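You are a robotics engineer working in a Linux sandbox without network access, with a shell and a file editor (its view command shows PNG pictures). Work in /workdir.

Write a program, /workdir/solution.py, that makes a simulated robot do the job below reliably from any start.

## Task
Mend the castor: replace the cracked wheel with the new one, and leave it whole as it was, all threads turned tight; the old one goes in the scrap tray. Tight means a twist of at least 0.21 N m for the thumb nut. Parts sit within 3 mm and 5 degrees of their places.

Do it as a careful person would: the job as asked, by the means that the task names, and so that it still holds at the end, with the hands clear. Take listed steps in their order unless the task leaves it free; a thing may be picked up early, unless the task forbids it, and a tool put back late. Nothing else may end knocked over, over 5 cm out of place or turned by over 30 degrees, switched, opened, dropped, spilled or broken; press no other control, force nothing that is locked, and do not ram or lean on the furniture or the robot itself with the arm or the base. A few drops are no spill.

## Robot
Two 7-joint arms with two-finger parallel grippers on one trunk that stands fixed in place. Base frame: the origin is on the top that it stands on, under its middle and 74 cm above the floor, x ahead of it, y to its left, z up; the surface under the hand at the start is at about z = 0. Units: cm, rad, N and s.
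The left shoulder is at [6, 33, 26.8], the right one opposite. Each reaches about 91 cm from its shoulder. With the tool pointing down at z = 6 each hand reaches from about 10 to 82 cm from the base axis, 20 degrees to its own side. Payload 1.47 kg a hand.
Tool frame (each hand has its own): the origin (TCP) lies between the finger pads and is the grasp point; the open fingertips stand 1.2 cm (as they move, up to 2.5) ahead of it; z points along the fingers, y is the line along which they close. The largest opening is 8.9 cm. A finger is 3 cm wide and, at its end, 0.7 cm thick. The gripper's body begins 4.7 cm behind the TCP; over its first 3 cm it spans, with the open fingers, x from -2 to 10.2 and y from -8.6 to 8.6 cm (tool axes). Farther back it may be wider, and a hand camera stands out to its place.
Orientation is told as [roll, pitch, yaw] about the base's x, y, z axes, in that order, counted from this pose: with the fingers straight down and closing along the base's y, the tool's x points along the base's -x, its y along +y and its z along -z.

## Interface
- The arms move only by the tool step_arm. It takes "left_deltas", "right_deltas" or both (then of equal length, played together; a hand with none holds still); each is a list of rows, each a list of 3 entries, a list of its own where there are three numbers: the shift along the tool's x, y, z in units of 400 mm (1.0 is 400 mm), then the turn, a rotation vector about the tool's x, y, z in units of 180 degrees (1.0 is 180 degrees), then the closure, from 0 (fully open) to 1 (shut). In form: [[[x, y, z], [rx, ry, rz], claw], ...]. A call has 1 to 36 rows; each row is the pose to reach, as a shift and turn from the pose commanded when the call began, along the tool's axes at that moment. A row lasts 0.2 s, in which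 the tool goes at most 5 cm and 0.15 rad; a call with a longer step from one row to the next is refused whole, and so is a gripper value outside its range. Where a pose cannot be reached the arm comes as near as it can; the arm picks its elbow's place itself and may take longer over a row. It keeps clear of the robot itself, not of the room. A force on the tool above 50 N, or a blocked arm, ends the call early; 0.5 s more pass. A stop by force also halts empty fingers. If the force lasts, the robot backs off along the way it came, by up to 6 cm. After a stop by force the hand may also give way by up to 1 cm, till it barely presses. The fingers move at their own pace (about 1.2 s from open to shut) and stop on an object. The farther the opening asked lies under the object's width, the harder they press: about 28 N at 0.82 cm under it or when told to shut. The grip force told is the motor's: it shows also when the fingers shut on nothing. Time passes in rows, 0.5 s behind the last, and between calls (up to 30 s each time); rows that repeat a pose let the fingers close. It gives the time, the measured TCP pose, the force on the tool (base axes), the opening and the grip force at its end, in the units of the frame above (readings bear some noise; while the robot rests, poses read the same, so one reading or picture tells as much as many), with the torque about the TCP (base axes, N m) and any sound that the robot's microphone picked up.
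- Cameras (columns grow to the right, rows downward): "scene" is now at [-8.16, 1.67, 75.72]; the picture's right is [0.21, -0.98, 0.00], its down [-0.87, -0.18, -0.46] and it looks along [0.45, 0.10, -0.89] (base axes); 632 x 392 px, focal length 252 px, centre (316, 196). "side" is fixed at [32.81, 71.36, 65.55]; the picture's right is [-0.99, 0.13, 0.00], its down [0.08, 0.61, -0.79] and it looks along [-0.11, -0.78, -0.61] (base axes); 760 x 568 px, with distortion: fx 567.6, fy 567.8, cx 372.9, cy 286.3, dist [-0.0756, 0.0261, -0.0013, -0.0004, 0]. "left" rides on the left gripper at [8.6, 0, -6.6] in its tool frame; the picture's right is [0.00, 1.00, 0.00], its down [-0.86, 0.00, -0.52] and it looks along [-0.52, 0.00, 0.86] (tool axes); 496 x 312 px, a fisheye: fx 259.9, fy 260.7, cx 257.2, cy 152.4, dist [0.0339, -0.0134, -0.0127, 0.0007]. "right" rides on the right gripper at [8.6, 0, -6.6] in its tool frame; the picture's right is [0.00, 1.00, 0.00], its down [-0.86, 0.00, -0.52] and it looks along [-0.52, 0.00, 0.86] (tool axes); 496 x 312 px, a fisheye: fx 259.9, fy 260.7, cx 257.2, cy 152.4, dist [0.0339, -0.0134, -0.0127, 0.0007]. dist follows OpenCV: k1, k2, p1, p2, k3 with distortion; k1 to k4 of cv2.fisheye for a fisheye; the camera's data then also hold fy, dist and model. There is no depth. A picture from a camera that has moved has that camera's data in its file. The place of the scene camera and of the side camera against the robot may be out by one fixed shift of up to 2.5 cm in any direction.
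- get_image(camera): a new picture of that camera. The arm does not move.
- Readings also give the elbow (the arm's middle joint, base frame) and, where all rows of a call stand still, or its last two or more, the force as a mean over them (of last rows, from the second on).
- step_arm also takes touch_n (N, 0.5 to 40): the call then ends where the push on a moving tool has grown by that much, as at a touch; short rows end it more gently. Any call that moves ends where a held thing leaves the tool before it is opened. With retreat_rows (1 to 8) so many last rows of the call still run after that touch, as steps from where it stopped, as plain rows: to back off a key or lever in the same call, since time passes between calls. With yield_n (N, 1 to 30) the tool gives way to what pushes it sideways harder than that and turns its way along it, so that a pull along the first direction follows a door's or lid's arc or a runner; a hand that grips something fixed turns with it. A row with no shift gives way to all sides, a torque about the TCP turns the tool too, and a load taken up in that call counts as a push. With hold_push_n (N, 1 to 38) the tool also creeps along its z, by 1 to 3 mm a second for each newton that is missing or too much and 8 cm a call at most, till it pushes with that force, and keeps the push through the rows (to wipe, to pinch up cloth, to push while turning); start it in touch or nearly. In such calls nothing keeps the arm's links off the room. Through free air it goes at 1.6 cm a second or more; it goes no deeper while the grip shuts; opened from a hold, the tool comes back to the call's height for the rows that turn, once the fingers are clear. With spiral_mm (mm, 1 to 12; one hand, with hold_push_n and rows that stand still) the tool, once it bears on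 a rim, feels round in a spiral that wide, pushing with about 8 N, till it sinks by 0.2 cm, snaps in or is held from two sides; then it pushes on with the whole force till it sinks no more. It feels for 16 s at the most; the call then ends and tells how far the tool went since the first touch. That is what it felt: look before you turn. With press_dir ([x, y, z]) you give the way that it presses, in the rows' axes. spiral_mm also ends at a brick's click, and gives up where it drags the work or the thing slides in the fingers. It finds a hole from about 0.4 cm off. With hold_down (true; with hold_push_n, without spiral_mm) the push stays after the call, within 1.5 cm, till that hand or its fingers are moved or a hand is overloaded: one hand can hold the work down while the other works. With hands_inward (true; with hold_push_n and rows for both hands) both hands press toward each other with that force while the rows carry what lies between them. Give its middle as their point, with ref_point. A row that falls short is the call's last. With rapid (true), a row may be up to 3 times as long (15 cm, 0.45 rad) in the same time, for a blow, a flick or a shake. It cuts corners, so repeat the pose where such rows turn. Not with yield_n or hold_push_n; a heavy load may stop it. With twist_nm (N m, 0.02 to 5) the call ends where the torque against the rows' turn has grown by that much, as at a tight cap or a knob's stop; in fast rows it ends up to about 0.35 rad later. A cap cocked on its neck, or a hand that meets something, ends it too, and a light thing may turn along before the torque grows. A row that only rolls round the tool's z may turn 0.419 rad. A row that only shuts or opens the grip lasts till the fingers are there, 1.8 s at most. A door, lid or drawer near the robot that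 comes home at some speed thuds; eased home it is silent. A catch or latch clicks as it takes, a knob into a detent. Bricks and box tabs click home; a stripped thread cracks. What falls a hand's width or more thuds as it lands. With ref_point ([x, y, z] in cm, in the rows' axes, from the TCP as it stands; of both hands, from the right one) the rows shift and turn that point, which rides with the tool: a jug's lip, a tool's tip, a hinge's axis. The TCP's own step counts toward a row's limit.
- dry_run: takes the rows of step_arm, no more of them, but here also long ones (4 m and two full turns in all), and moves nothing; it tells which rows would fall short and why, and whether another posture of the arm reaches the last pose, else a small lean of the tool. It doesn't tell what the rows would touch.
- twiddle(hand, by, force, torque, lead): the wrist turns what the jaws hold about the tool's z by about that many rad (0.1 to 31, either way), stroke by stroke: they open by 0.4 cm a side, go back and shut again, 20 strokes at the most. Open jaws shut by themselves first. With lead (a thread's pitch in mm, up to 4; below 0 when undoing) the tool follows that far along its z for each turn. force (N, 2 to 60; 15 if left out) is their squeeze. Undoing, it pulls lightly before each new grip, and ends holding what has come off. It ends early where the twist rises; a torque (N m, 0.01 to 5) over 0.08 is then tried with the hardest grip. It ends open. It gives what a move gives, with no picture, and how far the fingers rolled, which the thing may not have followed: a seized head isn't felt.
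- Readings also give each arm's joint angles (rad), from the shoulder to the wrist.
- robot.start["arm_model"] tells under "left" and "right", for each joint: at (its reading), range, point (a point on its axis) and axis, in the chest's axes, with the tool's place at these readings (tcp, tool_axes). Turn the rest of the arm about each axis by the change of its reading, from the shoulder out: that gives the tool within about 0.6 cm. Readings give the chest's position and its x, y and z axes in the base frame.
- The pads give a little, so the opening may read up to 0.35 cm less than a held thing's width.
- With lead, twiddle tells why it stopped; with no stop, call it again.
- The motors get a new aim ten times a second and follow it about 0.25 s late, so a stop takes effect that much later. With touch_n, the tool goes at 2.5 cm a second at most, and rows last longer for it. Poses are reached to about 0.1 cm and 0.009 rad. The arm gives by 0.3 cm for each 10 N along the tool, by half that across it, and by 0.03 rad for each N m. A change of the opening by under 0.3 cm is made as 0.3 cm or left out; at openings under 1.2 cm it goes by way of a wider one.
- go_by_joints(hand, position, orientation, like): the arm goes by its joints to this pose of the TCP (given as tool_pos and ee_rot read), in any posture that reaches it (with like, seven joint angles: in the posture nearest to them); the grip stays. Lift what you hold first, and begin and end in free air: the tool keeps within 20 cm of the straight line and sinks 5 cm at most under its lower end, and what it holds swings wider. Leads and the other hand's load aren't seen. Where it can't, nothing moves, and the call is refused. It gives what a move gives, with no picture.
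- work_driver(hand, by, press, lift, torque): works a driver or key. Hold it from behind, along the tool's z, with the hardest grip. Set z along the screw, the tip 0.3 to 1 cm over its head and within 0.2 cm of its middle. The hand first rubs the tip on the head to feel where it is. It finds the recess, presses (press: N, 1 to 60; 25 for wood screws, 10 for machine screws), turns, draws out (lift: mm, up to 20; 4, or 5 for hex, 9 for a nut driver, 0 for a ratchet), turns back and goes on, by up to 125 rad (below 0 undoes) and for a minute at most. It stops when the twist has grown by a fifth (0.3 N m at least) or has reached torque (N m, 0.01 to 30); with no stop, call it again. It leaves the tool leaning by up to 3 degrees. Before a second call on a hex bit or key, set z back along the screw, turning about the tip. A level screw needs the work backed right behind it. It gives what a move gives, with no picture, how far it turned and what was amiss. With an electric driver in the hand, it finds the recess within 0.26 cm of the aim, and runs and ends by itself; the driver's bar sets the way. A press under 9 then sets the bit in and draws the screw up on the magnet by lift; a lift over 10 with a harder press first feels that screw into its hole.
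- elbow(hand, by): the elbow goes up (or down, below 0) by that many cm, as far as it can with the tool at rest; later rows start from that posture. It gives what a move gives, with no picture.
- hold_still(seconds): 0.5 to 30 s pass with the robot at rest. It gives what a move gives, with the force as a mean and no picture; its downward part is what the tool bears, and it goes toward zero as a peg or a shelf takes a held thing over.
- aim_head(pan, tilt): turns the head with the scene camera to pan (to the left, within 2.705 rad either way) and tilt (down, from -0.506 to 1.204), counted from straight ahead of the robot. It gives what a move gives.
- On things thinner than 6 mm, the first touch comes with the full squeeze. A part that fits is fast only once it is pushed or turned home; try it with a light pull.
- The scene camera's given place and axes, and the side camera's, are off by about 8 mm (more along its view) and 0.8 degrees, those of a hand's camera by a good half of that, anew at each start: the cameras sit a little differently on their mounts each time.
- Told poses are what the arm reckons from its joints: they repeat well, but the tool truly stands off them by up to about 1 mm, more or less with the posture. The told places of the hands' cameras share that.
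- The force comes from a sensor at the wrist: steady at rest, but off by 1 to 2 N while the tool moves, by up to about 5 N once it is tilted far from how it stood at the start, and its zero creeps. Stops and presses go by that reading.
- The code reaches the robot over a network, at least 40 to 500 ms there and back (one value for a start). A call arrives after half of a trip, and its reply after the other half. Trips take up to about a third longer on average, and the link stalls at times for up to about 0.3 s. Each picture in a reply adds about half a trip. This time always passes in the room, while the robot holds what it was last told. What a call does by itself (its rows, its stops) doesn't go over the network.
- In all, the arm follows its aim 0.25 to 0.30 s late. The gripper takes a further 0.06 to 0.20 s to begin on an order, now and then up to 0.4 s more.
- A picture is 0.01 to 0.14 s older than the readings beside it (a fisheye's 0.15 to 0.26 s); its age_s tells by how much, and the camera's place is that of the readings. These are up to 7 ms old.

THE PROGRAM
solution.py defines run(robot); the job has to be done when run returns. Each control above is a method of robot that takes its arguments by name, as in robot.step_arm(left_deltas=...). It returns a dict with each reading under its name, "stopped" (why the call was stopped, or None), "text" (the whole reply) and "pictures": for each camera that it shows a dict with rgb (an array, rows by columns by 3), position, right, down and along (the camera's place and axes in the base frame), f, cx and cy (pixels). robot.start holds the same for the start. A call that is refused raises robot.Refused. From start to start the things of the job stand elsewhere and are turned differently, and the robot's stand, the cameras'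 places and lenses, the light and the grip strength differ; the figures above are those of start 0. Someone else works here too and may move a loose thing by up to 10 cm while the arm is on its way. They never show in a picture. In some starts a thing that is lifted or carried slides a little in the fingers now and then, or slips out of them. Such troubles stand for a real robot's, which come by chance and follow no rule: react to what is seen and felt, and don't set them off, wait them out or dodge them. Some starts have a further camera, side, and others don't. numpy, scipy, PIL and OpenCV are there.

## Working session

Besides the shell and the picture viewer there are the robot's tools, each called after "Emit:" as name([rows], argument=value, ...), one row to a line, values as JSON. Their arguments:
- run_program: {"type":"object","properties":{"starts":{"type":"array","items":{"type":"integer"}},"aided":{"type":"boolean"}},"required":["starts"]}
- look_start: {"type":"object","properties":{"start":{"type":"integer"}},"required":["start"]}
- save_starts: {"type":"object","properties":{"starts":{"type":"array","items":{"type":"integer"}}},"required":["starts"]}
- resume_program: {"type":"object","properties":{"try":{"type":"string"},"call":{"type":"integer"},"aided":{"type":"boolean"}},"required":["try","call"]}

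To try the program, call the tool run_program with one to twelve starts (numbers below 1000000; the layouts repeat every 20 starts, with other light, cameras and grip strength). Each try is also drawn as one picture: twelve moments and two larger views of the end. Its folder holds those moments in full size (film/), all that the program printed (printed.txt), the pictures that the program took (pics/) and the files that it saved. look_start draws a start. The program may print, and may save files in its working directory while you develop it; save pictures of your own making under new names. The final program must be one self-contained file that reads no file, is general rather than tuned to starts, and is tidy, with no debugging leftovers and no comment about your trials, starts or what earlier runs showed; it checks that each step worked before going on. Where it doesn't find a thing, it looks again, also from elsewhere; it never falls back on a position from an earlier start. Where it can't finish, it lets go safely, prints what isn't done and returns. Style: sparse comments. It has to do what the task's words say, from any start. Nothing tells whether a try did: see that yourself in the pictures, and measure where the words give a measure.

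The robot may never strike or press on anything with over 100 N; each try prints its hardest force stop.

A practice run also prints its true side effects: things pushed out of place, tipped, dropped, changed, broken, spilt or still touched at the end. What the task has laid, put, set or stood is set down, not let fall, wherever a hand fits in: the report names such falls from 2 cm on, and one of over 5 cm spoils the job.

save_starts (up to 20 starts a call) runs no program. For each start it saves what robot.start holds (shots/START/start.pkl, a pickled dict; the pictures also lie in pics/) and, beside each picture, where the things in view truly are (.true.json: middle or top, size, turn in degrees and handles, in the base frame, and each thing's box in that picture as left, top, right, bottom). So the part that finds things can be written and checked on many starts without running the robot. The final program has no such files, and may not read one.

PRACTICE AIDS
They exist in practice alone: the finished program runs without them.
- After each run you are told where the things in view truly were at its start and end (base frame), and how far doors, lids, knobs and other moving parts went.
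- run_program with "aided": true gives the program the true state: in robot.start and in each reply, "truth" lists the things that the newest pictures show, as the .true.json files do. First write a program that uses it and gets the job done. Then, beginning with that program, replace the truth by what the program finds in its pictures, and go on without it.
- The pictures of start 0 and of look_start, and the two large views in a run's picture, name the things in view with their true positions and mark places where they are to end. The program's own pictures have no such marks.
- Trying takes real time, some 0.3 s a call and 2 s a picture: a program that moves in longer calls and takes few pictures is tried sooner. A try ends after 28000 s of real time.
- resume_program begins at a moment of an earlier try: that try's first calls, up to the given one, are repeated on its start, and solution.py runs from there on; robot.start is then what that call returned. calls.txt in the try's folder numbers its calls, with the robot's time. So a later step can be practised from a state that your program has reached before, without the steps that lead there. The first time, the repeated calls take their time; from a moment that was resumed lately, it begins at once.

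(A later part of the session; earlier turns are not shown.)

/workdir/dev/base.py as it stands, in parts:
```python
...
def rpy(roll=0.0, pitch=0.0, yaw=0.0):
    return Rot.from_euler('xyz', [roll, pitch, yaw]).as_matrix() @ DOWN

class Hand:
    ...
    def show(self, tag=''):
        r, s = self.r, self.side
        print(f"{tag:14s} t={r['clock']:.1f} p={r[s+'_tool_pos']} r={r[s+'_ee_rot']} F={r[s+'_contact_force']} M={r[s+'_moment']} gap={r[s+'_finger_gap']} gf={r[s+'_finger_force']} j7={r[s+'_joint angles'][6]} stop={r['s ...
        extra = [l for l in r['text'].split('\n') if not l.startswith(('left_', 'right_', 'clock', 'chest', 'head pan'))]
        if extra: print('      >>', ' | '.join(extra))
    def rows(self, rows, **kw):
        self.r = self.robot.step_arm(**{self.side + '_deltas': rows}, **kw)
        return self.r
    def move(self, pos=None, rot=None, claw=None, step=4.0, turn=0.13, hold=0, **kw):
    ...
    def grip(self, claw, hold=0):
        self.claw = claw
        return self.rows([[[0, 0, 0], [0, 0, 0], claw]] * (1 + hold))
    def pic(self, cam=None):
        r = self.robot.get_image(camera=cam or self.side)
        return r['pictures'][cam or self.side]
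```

View /tmp/a.png

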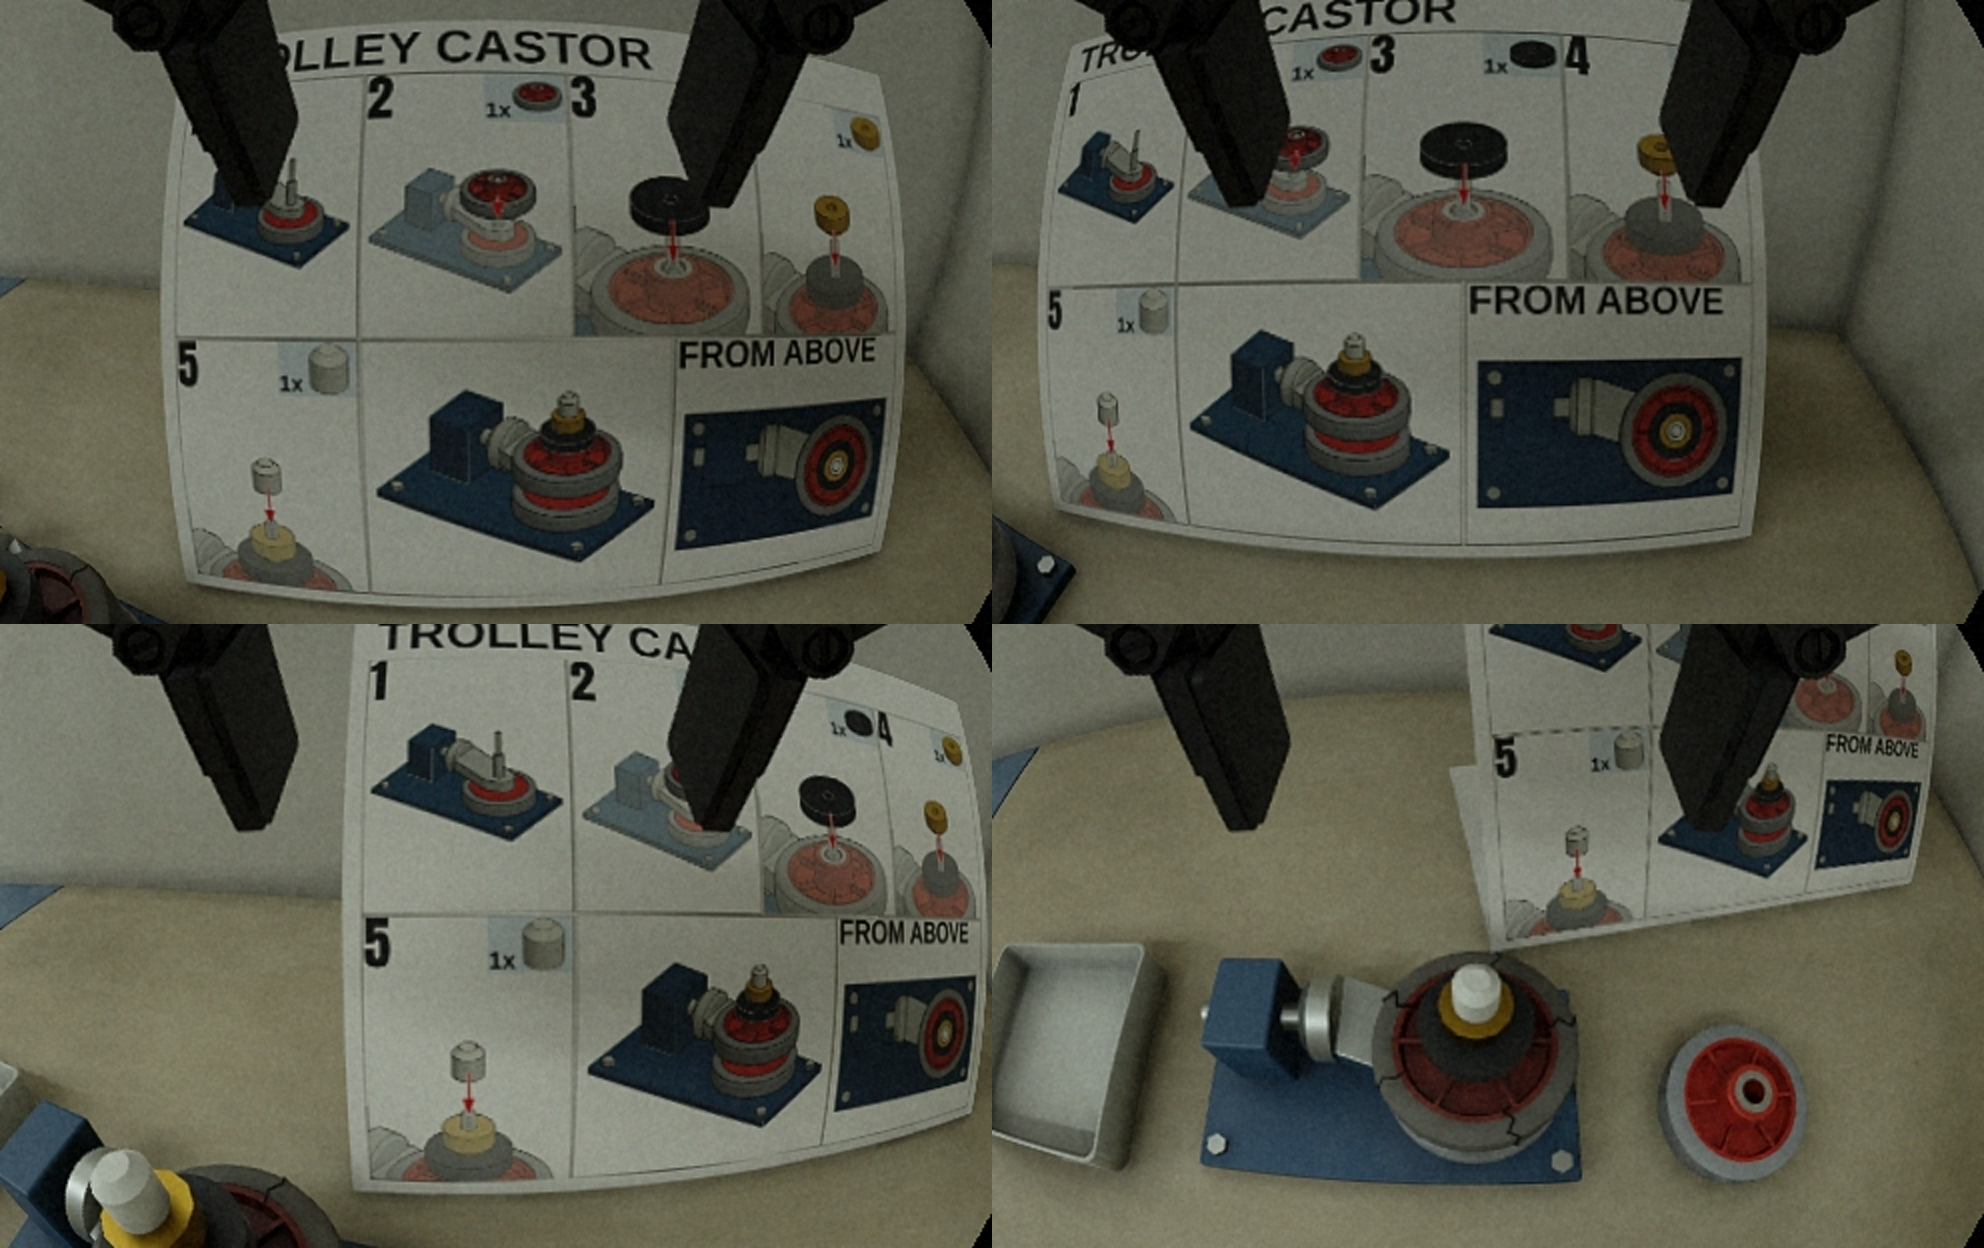

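View /tmp/b.png

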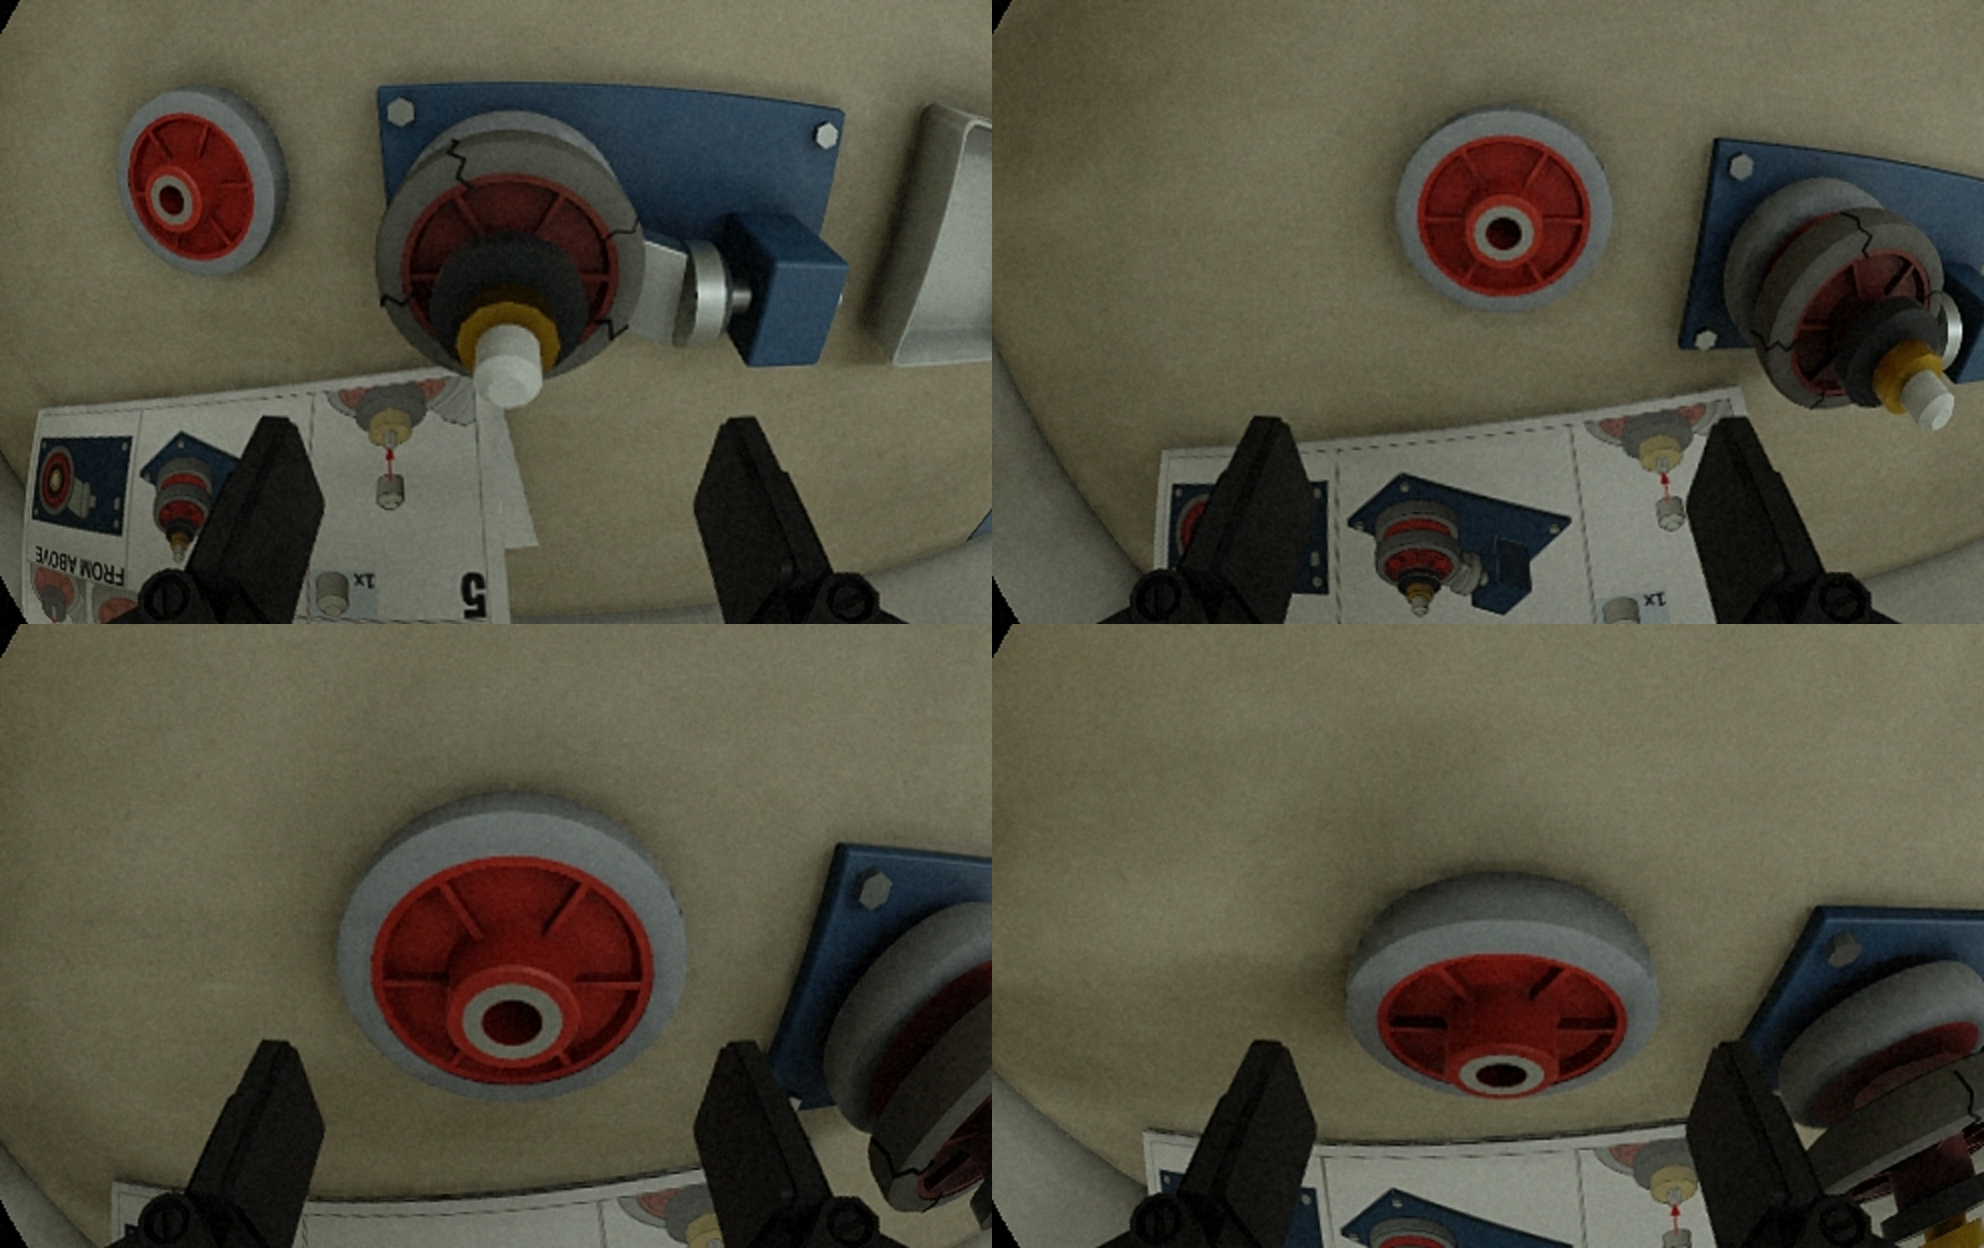

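```bash
cd /workdir; cat >> dev/base.py <<'EOF'
    def truth(self, cam=None, names=('axle cap', 'thumb nut', 'thread guard', 'cracked wheel', 'new wheel')):
        r = self.robot.get_image(camera=cam or self.side)
        for t in r.get('truth') or []:
            if t['name'] in names: print('      T', t['name'], t['centre'], t['yaw'], t['tilt'])
        return r
EOF
sed -i "s/if not l.startswith(('left_', 'right_', 'clock', 'chest', 'head pan'))/if not l.startswith(('left_', 'right_', 'clock', 'chest', 'head pan', 'right joints allow', 'left joints allow'))/" dev/base.py
cat > dev/ex2.py <<'EOF'

def run(robot):
    R = Hand(robot, 'right', robot.start)
    L = Hand(robot, 'left', robot.start)
    L.move([30, 35, 35])
    R.move([21, -14, 20]); R.move([21, -14, 4], rpy())
    for c in (0.0, 0.2, 0.35, 0.5, 0.65, 0.8, 1.0):
        R.grip(c)
        R.move([21, -14, 0], rpy(), step=0.1, touch_n=3); R.show(f'touch {c}')
        R.move([21, -14, 3.5], rpy())
    R.move([21, -14, 20], claw=0.5)
    R.move([32.9, -4.9, 20], rpy())
    R.move([32.9, -4.9, 14.6], rpy(), step=1, hold=2); R.show('at cap')
    R.truth()
    R.grip(1.0); R.show('grip'); R.grip(1.0, 2); R.show('grip')
    R.truth()
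    for k in range(12):
        R.rows([[[0, 0, -0.1 / 40], [0, 0, 0], 1.0]] * 3); R.show(f'pull {k}')
    R.truth()
    R.move(R.pos + [0, 0, 3], step=0.5); R.show('up')
    R.truth()
EOF
cat dev/base.py dev/ex2.py > solution.py
```

```text
(no output)
```

Emit:
run_program(starts=[0], aided=true)

```text
start 0: the program ran to its end; ended at 81 s after 46 calls; force stops 0; side effects: castor cap is still touched; picture: runs/003_start0/film.png
truly, at the start (base frame, cm): new wheel middle [30.7, -20.9, 1.8], turned 149.0 degrees; thread guard middle [32.9, -4.9, 9.6], turned -90.0 degrees; thumb nut middle [32.9, -4.9, 10.9], turned -90.0 degrees; axle cap middle [32.9, -4.9, 12.8], turned -90.0 degrees; cracked wheel middle [32.9, -4.9, 7.2], turned -90.0 degrees; castor scrap top [32.9, 25.1, 0.4], turned -90.0 degrees; leaflet middle [55.0, -25.1, 13.3], turned -80.0 degrees; scrap tray middle [32.9, 25.1, 2.0], turned -90.0 degrees
truly, at the end (base frame, cm): new wheel middle [30.7, -20.9, 1.8], turned 149.0 degrees; thread guard middle [32.9, -4.9, 9.6], turned -90.0 degrees; thumb nut middle [32.9, -4.9, 10.9], turned -90.0 degrees; axle cap middle [32.9, -4.9, 17.0], turned -90.0 degrees; cracked wheel middle [32.9, -4.9, 7.2], turned -90.0 degrees; castor scrap top [32.9, 25.1, 0.4], turned -90.0 degrees; leaflet middle [55.0, -25.1, 13.3], turned -80.0 degrees; scrap tray middle [32.9, 25.1, 2.0], turned -90.0 degrees
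rd [32.9, -4.9, 9.6] -90.0 0
      T thumb nut [32.9, -4.9, 10.9] -90.0 0
      T axle cap [32.9, -4.9, 12.8] -90.0 0
      T cracked wheel [32.9, -4.9, 7.2] -90.0 0
pull 0         t=61.9 p=[32.89, -4.88, 14.66] r=[-0.002, 0.0, 0.0] F=[1.1, 1.1, -2.9] M=[0.05, -0.03, 0.0] gap=1.8 gf=27.8 j7=-2.278 stop=None
pull 1         t=63.3 p=[32.89, -4.88, 14.66] r=[-0.002, 0.0, 0.0] F=[1.5, 1.3, -6.2] M=[0.06, 0.01, 0.01] gap=1.8 gf=28.3 j7=-2.278 stop=None
pull 2         t=64.7 p=[32.89, -4.88, 14.66] r=[-0.002, 0.0, 0.0] F=[2.0, 1.7, -8.7] M=[0.12, -0.02, 0.01] gap=1.8 gf=27.8 j7=-2.278 stop=None
pull 3         t=66.1 p=[32.89, -4.88, 14.66] r=[-0.002, 0.0, 0.0] F=[2.9, 3.0, -11.3] M=[0.09, -0.03, 0.01] gap=1.8 gf=27.7 j7=-2.278 stop=None
pull 4         t=67.4 p=[32.89, -4.88, 14.66] r=[-0.002, 0.0, 0.0] F=[3.8, 4.0, -13.3] M=[0.1, -0.03, 0.0] gap=1.8 gf=28.0 j7=-2.278 stop=None
pull 5         t=69.6 p=[32.87, -4.9, 15.25] r=[-0.002, 0.0, 0.0] F=[-0.4, -0.3, 0.1] M=[0.05, -0.05, 0.0] gap=1.8 gf=27.8 j7=-2.276 stop=None
      >> heard: pop
pull 6         t=71.0 p=[32.89, -4.89, 15.37] r=[-0.002, 0.0, 0.0] F=[0.4, 0.2, 0.0] M=[-0.03, 0.06, 0.0] gap=1.8 gf=28.1 j7=-2.276 stop=None
pull 7         t=72.4 p=[32.88, -4.87, 15.46] r=[-0.002, 0.0, 0.0] F=[0.1, 0.4, 0.4] M=[-0.06, 0.02, 0.0] gap=1.8 gf=27.6 j7=-2.276 stop=None
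pull 8         t=73.7 p=[32.88, -4.89, 15.54] r=[-0.002, 0.0, 0.0] F=[0.4, 0.2, 0.2] M=[-0.02, 0.06, 0.0] gap=1.8 gf=27.6 j7=-2.274 stop=None
pull 9         t=75.1 p=[32.88, -4.89, 15.64] r=[-0.002, 0.0, 0.0] F=[0.3, 0.1, -0.1] M=[-0.01, 0.05, 0.0] gap=1.8 gf=27.7 j7=-2.274 stop=None
pull 10        t=76.5 p=[32.89, -4.9, 15.72] r=[-0.002, 0.0, 0.0] F=[-0.1, -0.1, 0.0] M=[0.02, -0.01, 0.0] gap=1.8 gf=28.2 j7=-2.274 stop=None
pull 11        t=77.9 p=[32.88, -4.87, 15.83] r=[-0.002, 0.0, 0.0] F=[0.0, -0.6, -0.2] M=[0.11, 0.01, 0.0] gap=1.8 gf=27.9 j7=-2.274 stop=None
      T new wheel [30.7, -20.9, 1.8] 149.0 0
      T thread guard [32.9, -4.9, 9.6] -90.0 0
      T thumb nut [32.9, -4.9, 10.9] -90.0 0
      T axle cap [32.9, -4.9, 13.9] -90.0 0
      T cracked wheel [32.9, -4.9, 7.2] -90.0 0
up             t=80.2 p=[32.87, -4.91, 18.89] r=[0.0, 0.0, 0.0] F=[0.0, 0.3, -0.5] M=[-0.03, 0.02, 0.0] gap=1.8 gf=28.0 j7=-2.264 stop=None
      T new wheel [30.7, -20.9, 1.8] 149.0 0
      T thread guard [32.9, -4.9, 9.6] -90.0 0
      T thumb nut [32.9, -4.9, 10.9] -90.0 0
      T axle cap [32.9, -4.9, 17.0] -90.0 0
      T cracked wheel [32.9, -4.9, 7.2] -90.0 0
```

```bash
cd /workdir; head -32 runs/003_start0/printed.txt | cut -c1-260; ls runs/003_start0/pics; cat > dev/mont.py <<'EOF'
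import sys,glob,cv2,numpy as np
# usage: mont.py out run scale cols names...
out,run,s,cols=sys.argv[1],sys.argv[2],float(sys.argv[3]),int(sys.argv[4])
names=sys.argv[5:]
fs=[f for n in names for f in sorted(glob.glob(f'{run}/{n}.png'))]
ims=[]
for f in fs:
    i=cv2.imread(f); i=cv2.resize(i,(int(496*s),int(312*s)),interpolation=cv2.INTER_CUBIC)
    cv2.putText(i,f.split('/')[-1][:-4],(25,18),0,0.55,(0,255,255),1); ims.append(i)
while len(ims)%cols: ims.append(np.zeros_like(ims[0]))
cv2.imwrite(out,np.vstack([np.hstack(ims[r:r+cols]) for r in range(0,len(ims),cols)]))
EOF
python3 dev/mont.py /tmp/a.png runs/003_start0/pics 1.6 2 '0[1-9]*_right'
```

```text
touch 0.0      t=13.6 p=[21.05, -13.92, 1.23] r=[0.0, 0.0, 0.0] F=[-0.2, 0.2, 0.8] M=[0.01, -0.02, 0.01] gap=8.87 gf=0.0 j7=-2.114 stop=stopped in row 31 (right hand): the force on the tool changed by as much as was asked; the commanded pose now lies on the ro
      >> stopped in row 31 (right hand): the force on the tool changed by as much as was asked; the commanded pose now lies on the row's line, as far along as the tool got
touch 0.2      t=20.6 p=[21.02, -13.97, 1.85] r=[0.0, 0.0, 0.0] F=[0.2, -0.4, 0.4] M=[0.08, -0.01, 0.0] gap=7.08 gf=0.1 j7=-2.108 stop=stopped in row 19 (right hand): the force on the tool changed by as much as was asked; the commanded pose now lies on the row
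      >> stopped in row 19 (right hand): the force on the tool changed by as much as was asked; the commanded pose now lies on the row's line, as far along as the tool got
touch 0.35     t=26.8 p=[20.97, -14.07, 2.13] r=[0.0, 0.0, 0.0] F=[0.3, 0.1, 0.0] M=[-0.01, 0.05, 0.0] gap=5.8 gf=0.0 j7=-2.107 stop=stopped in row 16 (right hand): the force on the tool changed by as much as was asked; the commanded pose now lies on the row's
      >> stopped in row 16 (right hand): the force on the tool changed by as much as was asked; the commanded pose now lies on the row's line, as far along as the tool got
touch 0.5      t=32.6 p=[21.0, -13.94, 2.36] r=[0.0, 0.0, 0.0] F=[-0.3, 0.0, 0.3] M=[0.0, -0.06, 0.01] gap=4.41 gf=0.0 j7=-2.105 stop=stopped in row 13 (right hand): the force on the tool changed by as much as was asked; the commanded pose now lies on the row'
      >> stopped in row 13 (right hand): the force on the tool changed by as much as was asked; the commanded pose now lies on the row's line, as far along as the tool got
touch 0.65     t=38.0 p=[20.98, -13.99, 2.49] r=[0.0, 0.0, 0.0] F=[0.1, 0.2, 0.6] M=[-0.02, 0.04, -0.01] gap=3.07 gf=0.0 j7=-2.105 stop=stopped in row 12 (right hand): the force on the tool changed by as much as was asked; the commanded pose now lies on the ro
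      >> stopped in row 12 (right hand): the force on the tool changed by as much as was asked; the commanded pose now lies on the row's line, as far along as the tool got
touch 0.8      t=43.4 p=[21.0, -14.0, 2.53] r=[0.002, 0.0, 0.0] F=[0.0, -0.1, 0.3] M=[0.03, 0.01, 0.0] gap=1.8 gf=0.0 j7=-2.105 stop=stopped in row 12 (right hand): the force on the tool changed by as much as was asked; the commanded pose now lies on the row's
      >> stopped in row 12 (right hand): the force on the tool changed by as much as was asked; the commanded pose now lies on the row's line, as far along as the tool got
touch 1.0      t=49.0 p=[20.98, -14.02, 2.44] r=[0.002, 0.0, 0.0] F=[-0.2, -0.1, 0.7] M=[0.02, -0.02, 0.01] gap=0.0 gf=22.9 j7=-2.105 stop=stopped in row 13 (right hand): the force on the tool changed by as much as was asked; the commanded pose now lies on the
      >> stopped in row 13 (right hand): the force on the tool changed by as much as was asked; the commanded pose now lies on the row's line, as far along as the tool got
at cap         t=56.0 p=[32.9, -4.88, 14.65] r=[-0.002, 0.0, 0.0] F=[-0.1, -0.2, 0.1] M=[0.04, 0.0, 0.0] gap=4.47 gf=0.0 j7=-2.279 stop=None
      T new wheel [30.7, -20.9, 1.8] 149.0 0
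      T thread guard [32.9, -4.9, 9.6] -90.0 0
      T thumb nut [32.9, -4.9, 10.9] -90.0 0
      T axle cap [32.9, -4.9, 12.8] -90.0 0
      T cracked wheel [32.9, -4.9, 7.2] -90.0 0
grip           t=58.0 p=[32.89, -4.88, 14.66] r=[-0.002, 0.0, 0.0] F=[0.1, -0.4, -0.1] M=[0.03, 0.04, 0.0] gap=1.8 gf=27.8 j7=-2.278 stop=None
grip           t=59.4 p=[32.89, -4.88, 14.66] r=[-0.002, 0.0, 0.0] F=[0.2, -0.1, 0.1] M=[0.0, 0.04, 0.01] gap=1.8 gf=27.7 j7=-2.278 stop=None
      T new wheel [30.7, -20.9, 1.8] 149.0 0
      T thread guard [32.9, -4.9, 9.6] -90.0 0
      T thumb nut [32.9, -4.9, 10.9] -90.0 0
      T axle cap [32.9, -4.9, 12.8] -90.0 0
      T cracked wheel [32.9, -4.9, 7.2] -90.0 0
pull 0         t=61.9 p=[32.89, -4.88, 14.66] r=[-0.002, 0.0, 0.0] F=[1.1, 1.1, -2.9] M=[0.05, -0.03, 0.0] gap=1.8 gf=27.8 j7=-2.278 stop=None
pull 1         t=63.3 p=[32.89, -4.88, 14.66] r=[-0.002, 0.0, 0.0] F=[1.5, 1.3, -6.2] M=[0.06, 0.01, 0.01] gap=1.8 gf=28.3 j7=-2.278 stop=None
pull 2         t=64.7 p=[32.89, -4.88, 14.66] r=[-0.002, 0.0, 0.0] F=[2.0, 1.7, -8.7] M=[0.12, -0.02, 0.01] gap=1.8 gf=27.8 j7=-2.278 stop=None
pull 3         t=66.1 p=[32.89, -4.88, 14.66] r=[-0.002, 0.0, 0.0] F=[2.9, 3.0, -11.3] M=[0.09, -0.03, 0.01] gap=1.8 gf=27.7 j7=-2.278 stop=None
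pull 4         t=67.4 p=[32.89, -4.88, 14.66] r=[-0.002, 0.0, 0.0] F=[3.8, 4.0, -13.3] M=[0.1, -0.03, 0.0] gap=1.8 gf=28.0 j7=-2.278 stop=None
000_left.json
000_left.png
000_right.json
000_right.png
000_scene.json
000_scene.png
000_side.json
000_side.png
037_right.json
037_right.png
040_right.json
040_right.png
056_right.json
056_right.png
059_right.json
059_right.png
```

View /tmp/a.png

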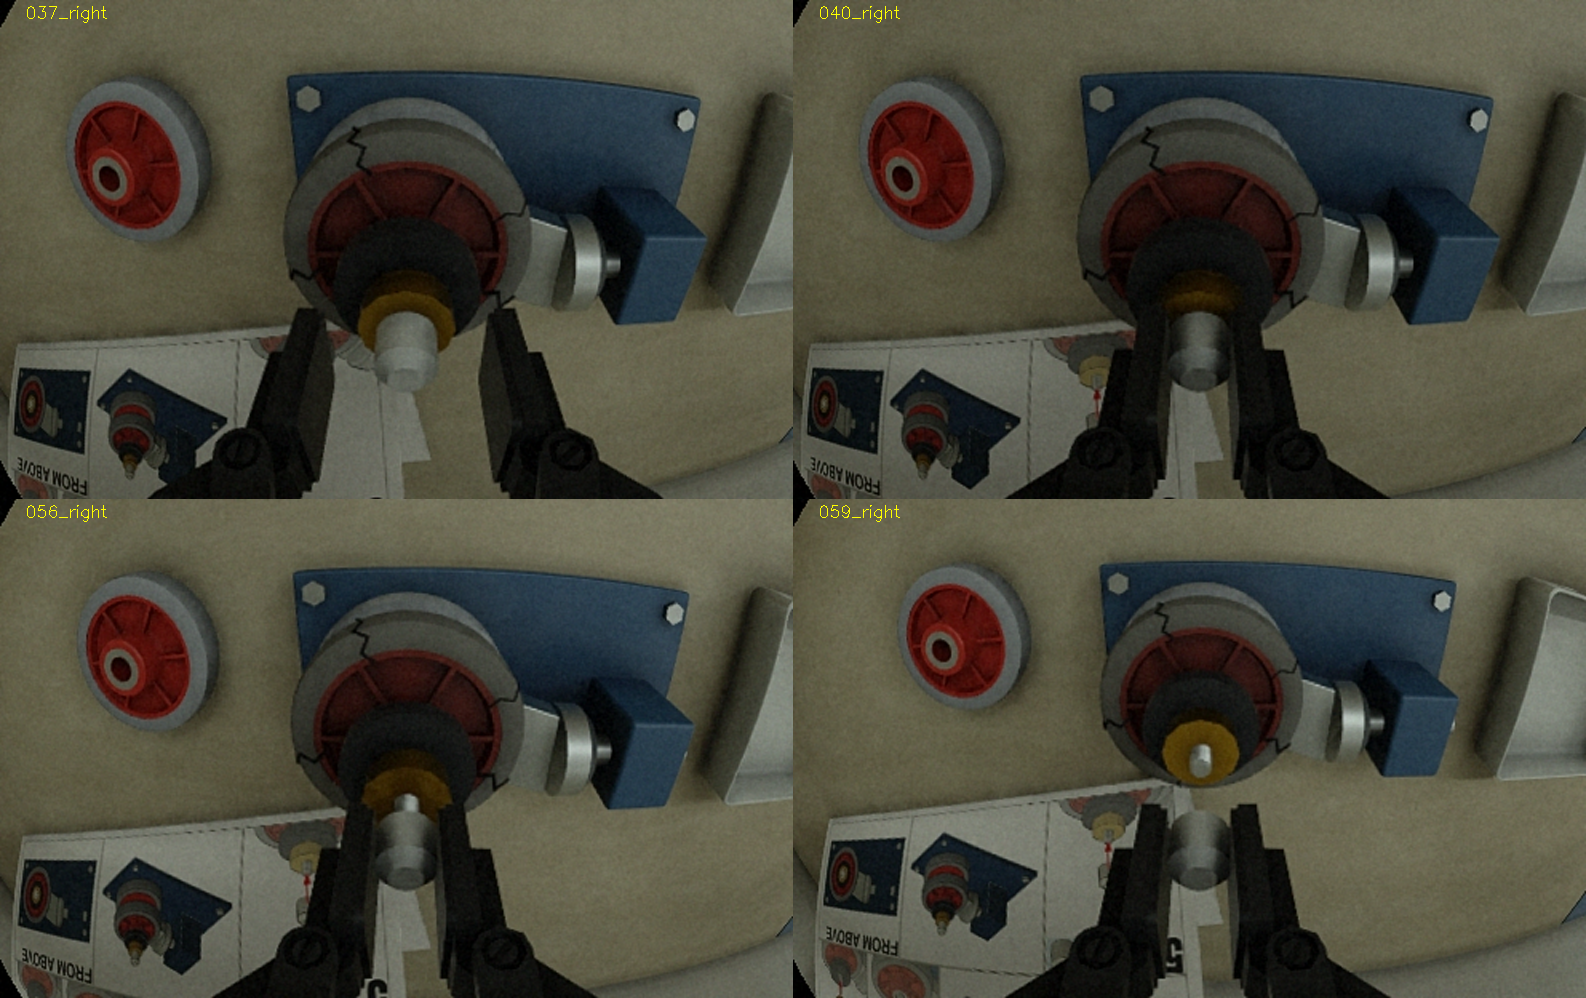

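```bash
cd /workdir; sed -i "s/stop={r\['stopped'\]}\")/stop={bool(r['stopped'])}\")/" dev/base.py
cat > dev/ex3.py <<'EOF'

def run(robot):
    R = Hand(robot, 'right', robot.start)
    R.move([20, -22, 19], rpy()); R.move([20, -22, 3.2], rpy())
    R.move([20, -22, 1.5], rpy(), step=0.1, touch_n=2); R.show('cap down')
    R.grip(0.55); R.show('open')
    R.move([20, -22, 7], rpy()); R.truth(names=('axle cap',))
    R.move([20, -22, 19], rpy(), claw=0.4)
    R.move([32.9, -4.9, 19], rpy()); R.pic()
    R.move([32.9, -4.9, 12.9], rpy(), step=1, hold=2); R.show('at nut')
    R.grip(1.0); R.show('grip'); R.truth(names=('thumb nut',))
    for k in range(1, 7):
        R.rows([[[0, 0, 0], [0, 0, -0.1 / np.pi], 1.0]] * 3); R.show('turn')
    R.truth(names=('thumb nut',))
    for k in range(3):
        R.r = robot.twiddle(hand='right', by=-6.283, force=30, lead=-1.25); R.show('twiddle')
        R.truth(names=('thumb nut',))
EOF
cat dev/base.py dev/ex3.py > solution.py
```

```text
(no output)
```

Emit:
resume_program(try="003_start0", call=46, aided=true)

```text
start 0: the program ran to its end; ended at 236 s after 27 calls; force stops 0; side effects: pressed on wallx- with the arm or base; picture: runs/004_start0/film.png
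truly, at the start (base frame, cm): new wheel middle [30.7, -20.9, 1.8], turned 149.0 degrees; thread guard middle [32.9, -4.9, 9.6], turned -90.0 degrees; thumb nut middle [32.9, -4.9, 10.9], turned -90.0 degrees; axle cap middle [32.9, -4.9, 12.8], turned -90.0 degrees; cracked wheel middle [32.9, -4.9, 7.2], turned -90.0 degrees; castor scrap top [32.9, 25.1, 0.4], turned -90.0 degrees; leaflet middle [55.0, -25.1, 13.3], turned -80.0 degrees; scrap tray middle [32.9, 25.1, 2.0], turned -90.0 degrees
truly, at the end (base frame, cm): new wheel middle [30.7, -20.9, 1.8], turned 149.0 degrees; thread guard middle [32.9, -4.9, 9.6], turned -89.0 degrees; thumb nut middle [32.9, -4.9, 11.2], turned -53.0 degrees; axle cap middle [20.8, -30.0, 0.9], turned -127.0 degrees; cracked wheel middle [32.9, -4.9, 7.2], turned -90.0 degrees; castor scrap top [32.9, 25.1, 0.4], turned -90.0 degrees; leaflet middle [55.0, -25.1, 13.3], turned -80.0 degrees; scrap tray middle [32.9, 25.1, 2.0], turned -90.0 degrees
, 0.01] gap=2.99 gf=28.1 j7=-2.234 stop=False
      >> hardest press of base, trunk or arm so far: 264 N | stops so far: 4
      T thumb nut [32.9, -4.9, 10.9] -90.0 0
turn           t=123.4 p=[32.93, -4.9, 12.97] r=[0.005, -0.003, 0.091] F=[2.0, 3.8, -0.1] M=[-0.03, -0.01, -0.15] gap=2.96 gf=28.0 j7=-2.323 stop=False
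      >> hardest press of base, trunk or arm so far: 264 N | stops so far: 4
turn           t=124.8 p=[32.86, -4.91, 12.97] r=[0.005, -0.002, 0.197] F=[1.0, 3.1, -0.1] M=[0.03, -0.01, -0.05] gap=2.93 gf=28.3 j7=-2.428 stop=False
      >> hardest press of base, trunk or arm so far: 264 N | stops so far: 4
turn           t=126.1 p=[32.88, -4.9, 12.98] r=[0.005, 0.005, 0.302] F=[-0.2, 3.4, -0.3] M=[0.06, 0.02, 0.01] gap=2.84 gf=28.1 j7=-2.541 stop=False
      >> hardest press of base, trunk or arm so far: 264 N | stops so far: 4
turn           t=127.5 p=[32.9, -4.89, 12.98] r=[0.004, 0.003, 0.393] F=[0.1, 3.9, -0.7] M=[0.09, 0.05, -0.25] gap=2.75 gf=28.1 j7=-2.628 stop=False
      >> hardest press of base, trunk or arm so far: 264 N | stops so far: 4
turn           t=128.9 p=[32.9, -4.89, 12.98] r=[0.004, 0.003, 0.494] F=[0.1, 3.1, -0.1] M=[0.07, 0.06, -0.12] gap=2.75 gf=27.7 j7=-2.728 stop=False
      >> hardest press of base, trunk or arm so far: 264 N | stops so far: 4
turn           t=130.2 p=[32.87, -4.89, 13.01] r=[0.0, 0.002, 0.604] F=[-0.6, 2.2, 2.2] M=[-0.02, -0.02, 0.03] gap=2.99 gf=27.6 j7=-2.813 stop=False
      >> hardest press of base, trunk or arm so far: 264 N | stops so far: 4
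      T thumb nut [32.9, -4.9, 10.9] -53.0 0
twiddle        t=164.9 p=[32.87, -4.87, 13.1] r=[-0.009, 0.003, 0.598] F=[0.2, 0.1, 0.0] M=[-0.01, 0.03, 0.0] gap=4.52 gf=0.1 j7=-2.773 stop=False
      >> hardest press of base, trunk or arm so far: 264 N | stops so far: 4 | fingers rolled: -6.283 | strokes: 3
      T thumb nut [32.9, -4.9, 11.0] -53.0 0
twiddle        t=200.5 p=[32.86, -4.89, 13.18] r=[-0.01, 0.002, 0.601] F=[-0.1, -0.3, 0.1] M=[0.06, -0.02, 0.01] gap=4.52 gf=0.0 j7=-2.765 stop=False
      >> hardest press of base, trunk or arm so far: 264 N | stops so far: 4 | fingers rolled: -6.283 | strokes: 3
      T thumb nut [32.9, -4.9, 11.1] -53.0 0
twiddle        t=235.4 p=[32.93, -4.85, 13.31] r=[-0.007, 0.003, 0.601] F=[0.5, -0.3, 0.3] M=[0.06, 0.07, 0.0] gap=4.52 gf=0.0 j7=-2.773 stop=False
      >> hardest press of base, trunk or arm so far: 264 N | stops so far: 4 | fingers rolled: -6.283 | strokes: 3
      T thumb nut [32.9, -4.9, 11.2] -53.0 0
```

```bash
cd /workdir; head -16 runs/004_start0/printed.txt | cut -c1-400; cat runs/004_start0/calls.txt | tail -28 | head -12
```

```text
cap down       t=108.7 p=[20.3, -20.79, 9.84] r=[0.003, -0.004, -0.005] F=[0.0, -0.3, 0.2] M=[0.05, 0.0, 0.0] gap=1.8 gf=27.9 j7=-2.094 stop=True
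      >> the right forearm leant on something, up to 90 N | hardest press of base, trunk or arm so far: 158 N | stops so far: 2 | stopped in row 28 (right hand): the arm was blocked (forearm on something outside); the commanded pose is now the measured one
open           t=110.9 p=[20.27, -20.8, 9.8] r=[0.003, -0.004, -0.005] F=[-0.3, 0.0, -0.3] M=[0.01, -0.05, -0.01] gap=4.0 gf=0.1 j7=-2.094 stop=False
      >> hardest press of base, trunk or arm so far: 158 N | stops so far: 2
      T axle cap [20.8, -30.0, 0.9] -127.0 90
at nut         t=120.1 p=[32.87, -4.97, 12.92] r=[0.0, 0.0, 0.0] F=[0.2, 0.1, -0.5] M=[-0.01, 0.03, 0.0] gap=5.31 gf=0.2 j7=-2.234 stop=False
      >> hardest press of base, trunk or arm so far: 264 N | stops so far: 4
grip           t=121.7 p=[32.88, -4.9, 12.97] r=[0.002, 0.0, 0.002] F=[0.4, 2.5, -0.3] M=[0.05, 0.06, 0.01] gap=2.99 gf=28.1 j7=-2.234 stop=False
      >> hardest press of base, trunk or arm so far: 264 N | stops so far: 4
      T thumb nut [32.9, -4.9, 10.9] -90.0 0
turn           t=123.4 p=[32.93, -4.9, 12.97] r=[0.005, -0.003, 0.091] F=[2.0, 3.8, -0.1] M=[-0.03, -0.01, -0.15] gap=2.96 gf=28.0 j7=-2.323 stop=False
      >> hardest press of base, trunk or arm so far: 264 N | stops so far: 4
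turn           t=124.8 p=[32.86, -4.91, 12.97] r=[0.005, -0.002, 0.197] F=[1.0, 3.1, -0.1] M=[0.03, -0.01, -0.05] gap=2.93 gf=28.3 j7=-2.428 stop=False
      >> hardest press of base, trunk or arm so far: 264 N | stops so far: 4
turn           t=126.1 p=[32.88, -4.9, 12.98] r=[0.005, 0.005, 0.302] F=[-0.2, 3.4, -0.3] M=[0.06, 0.02, 0.01] gap=2.84 gf=28.1 j7=-2.541 stop=False
      >> hardest press of base, trunk or arm so far: 264 N | stops so far: 4
46 80.4 s get_image
47 83.3 s step_arm
48 85.5 s step_arm
49 93.4 s step_arm
50 101.4 s step_arm
51 108.7 s step_arm
52 110.9 s step_arm
53 112.9 s step_arm
54 113.1 s get_image
55 115.2 s step_arm
56 117.2 s step_arm
57 117.4 s get_image
```

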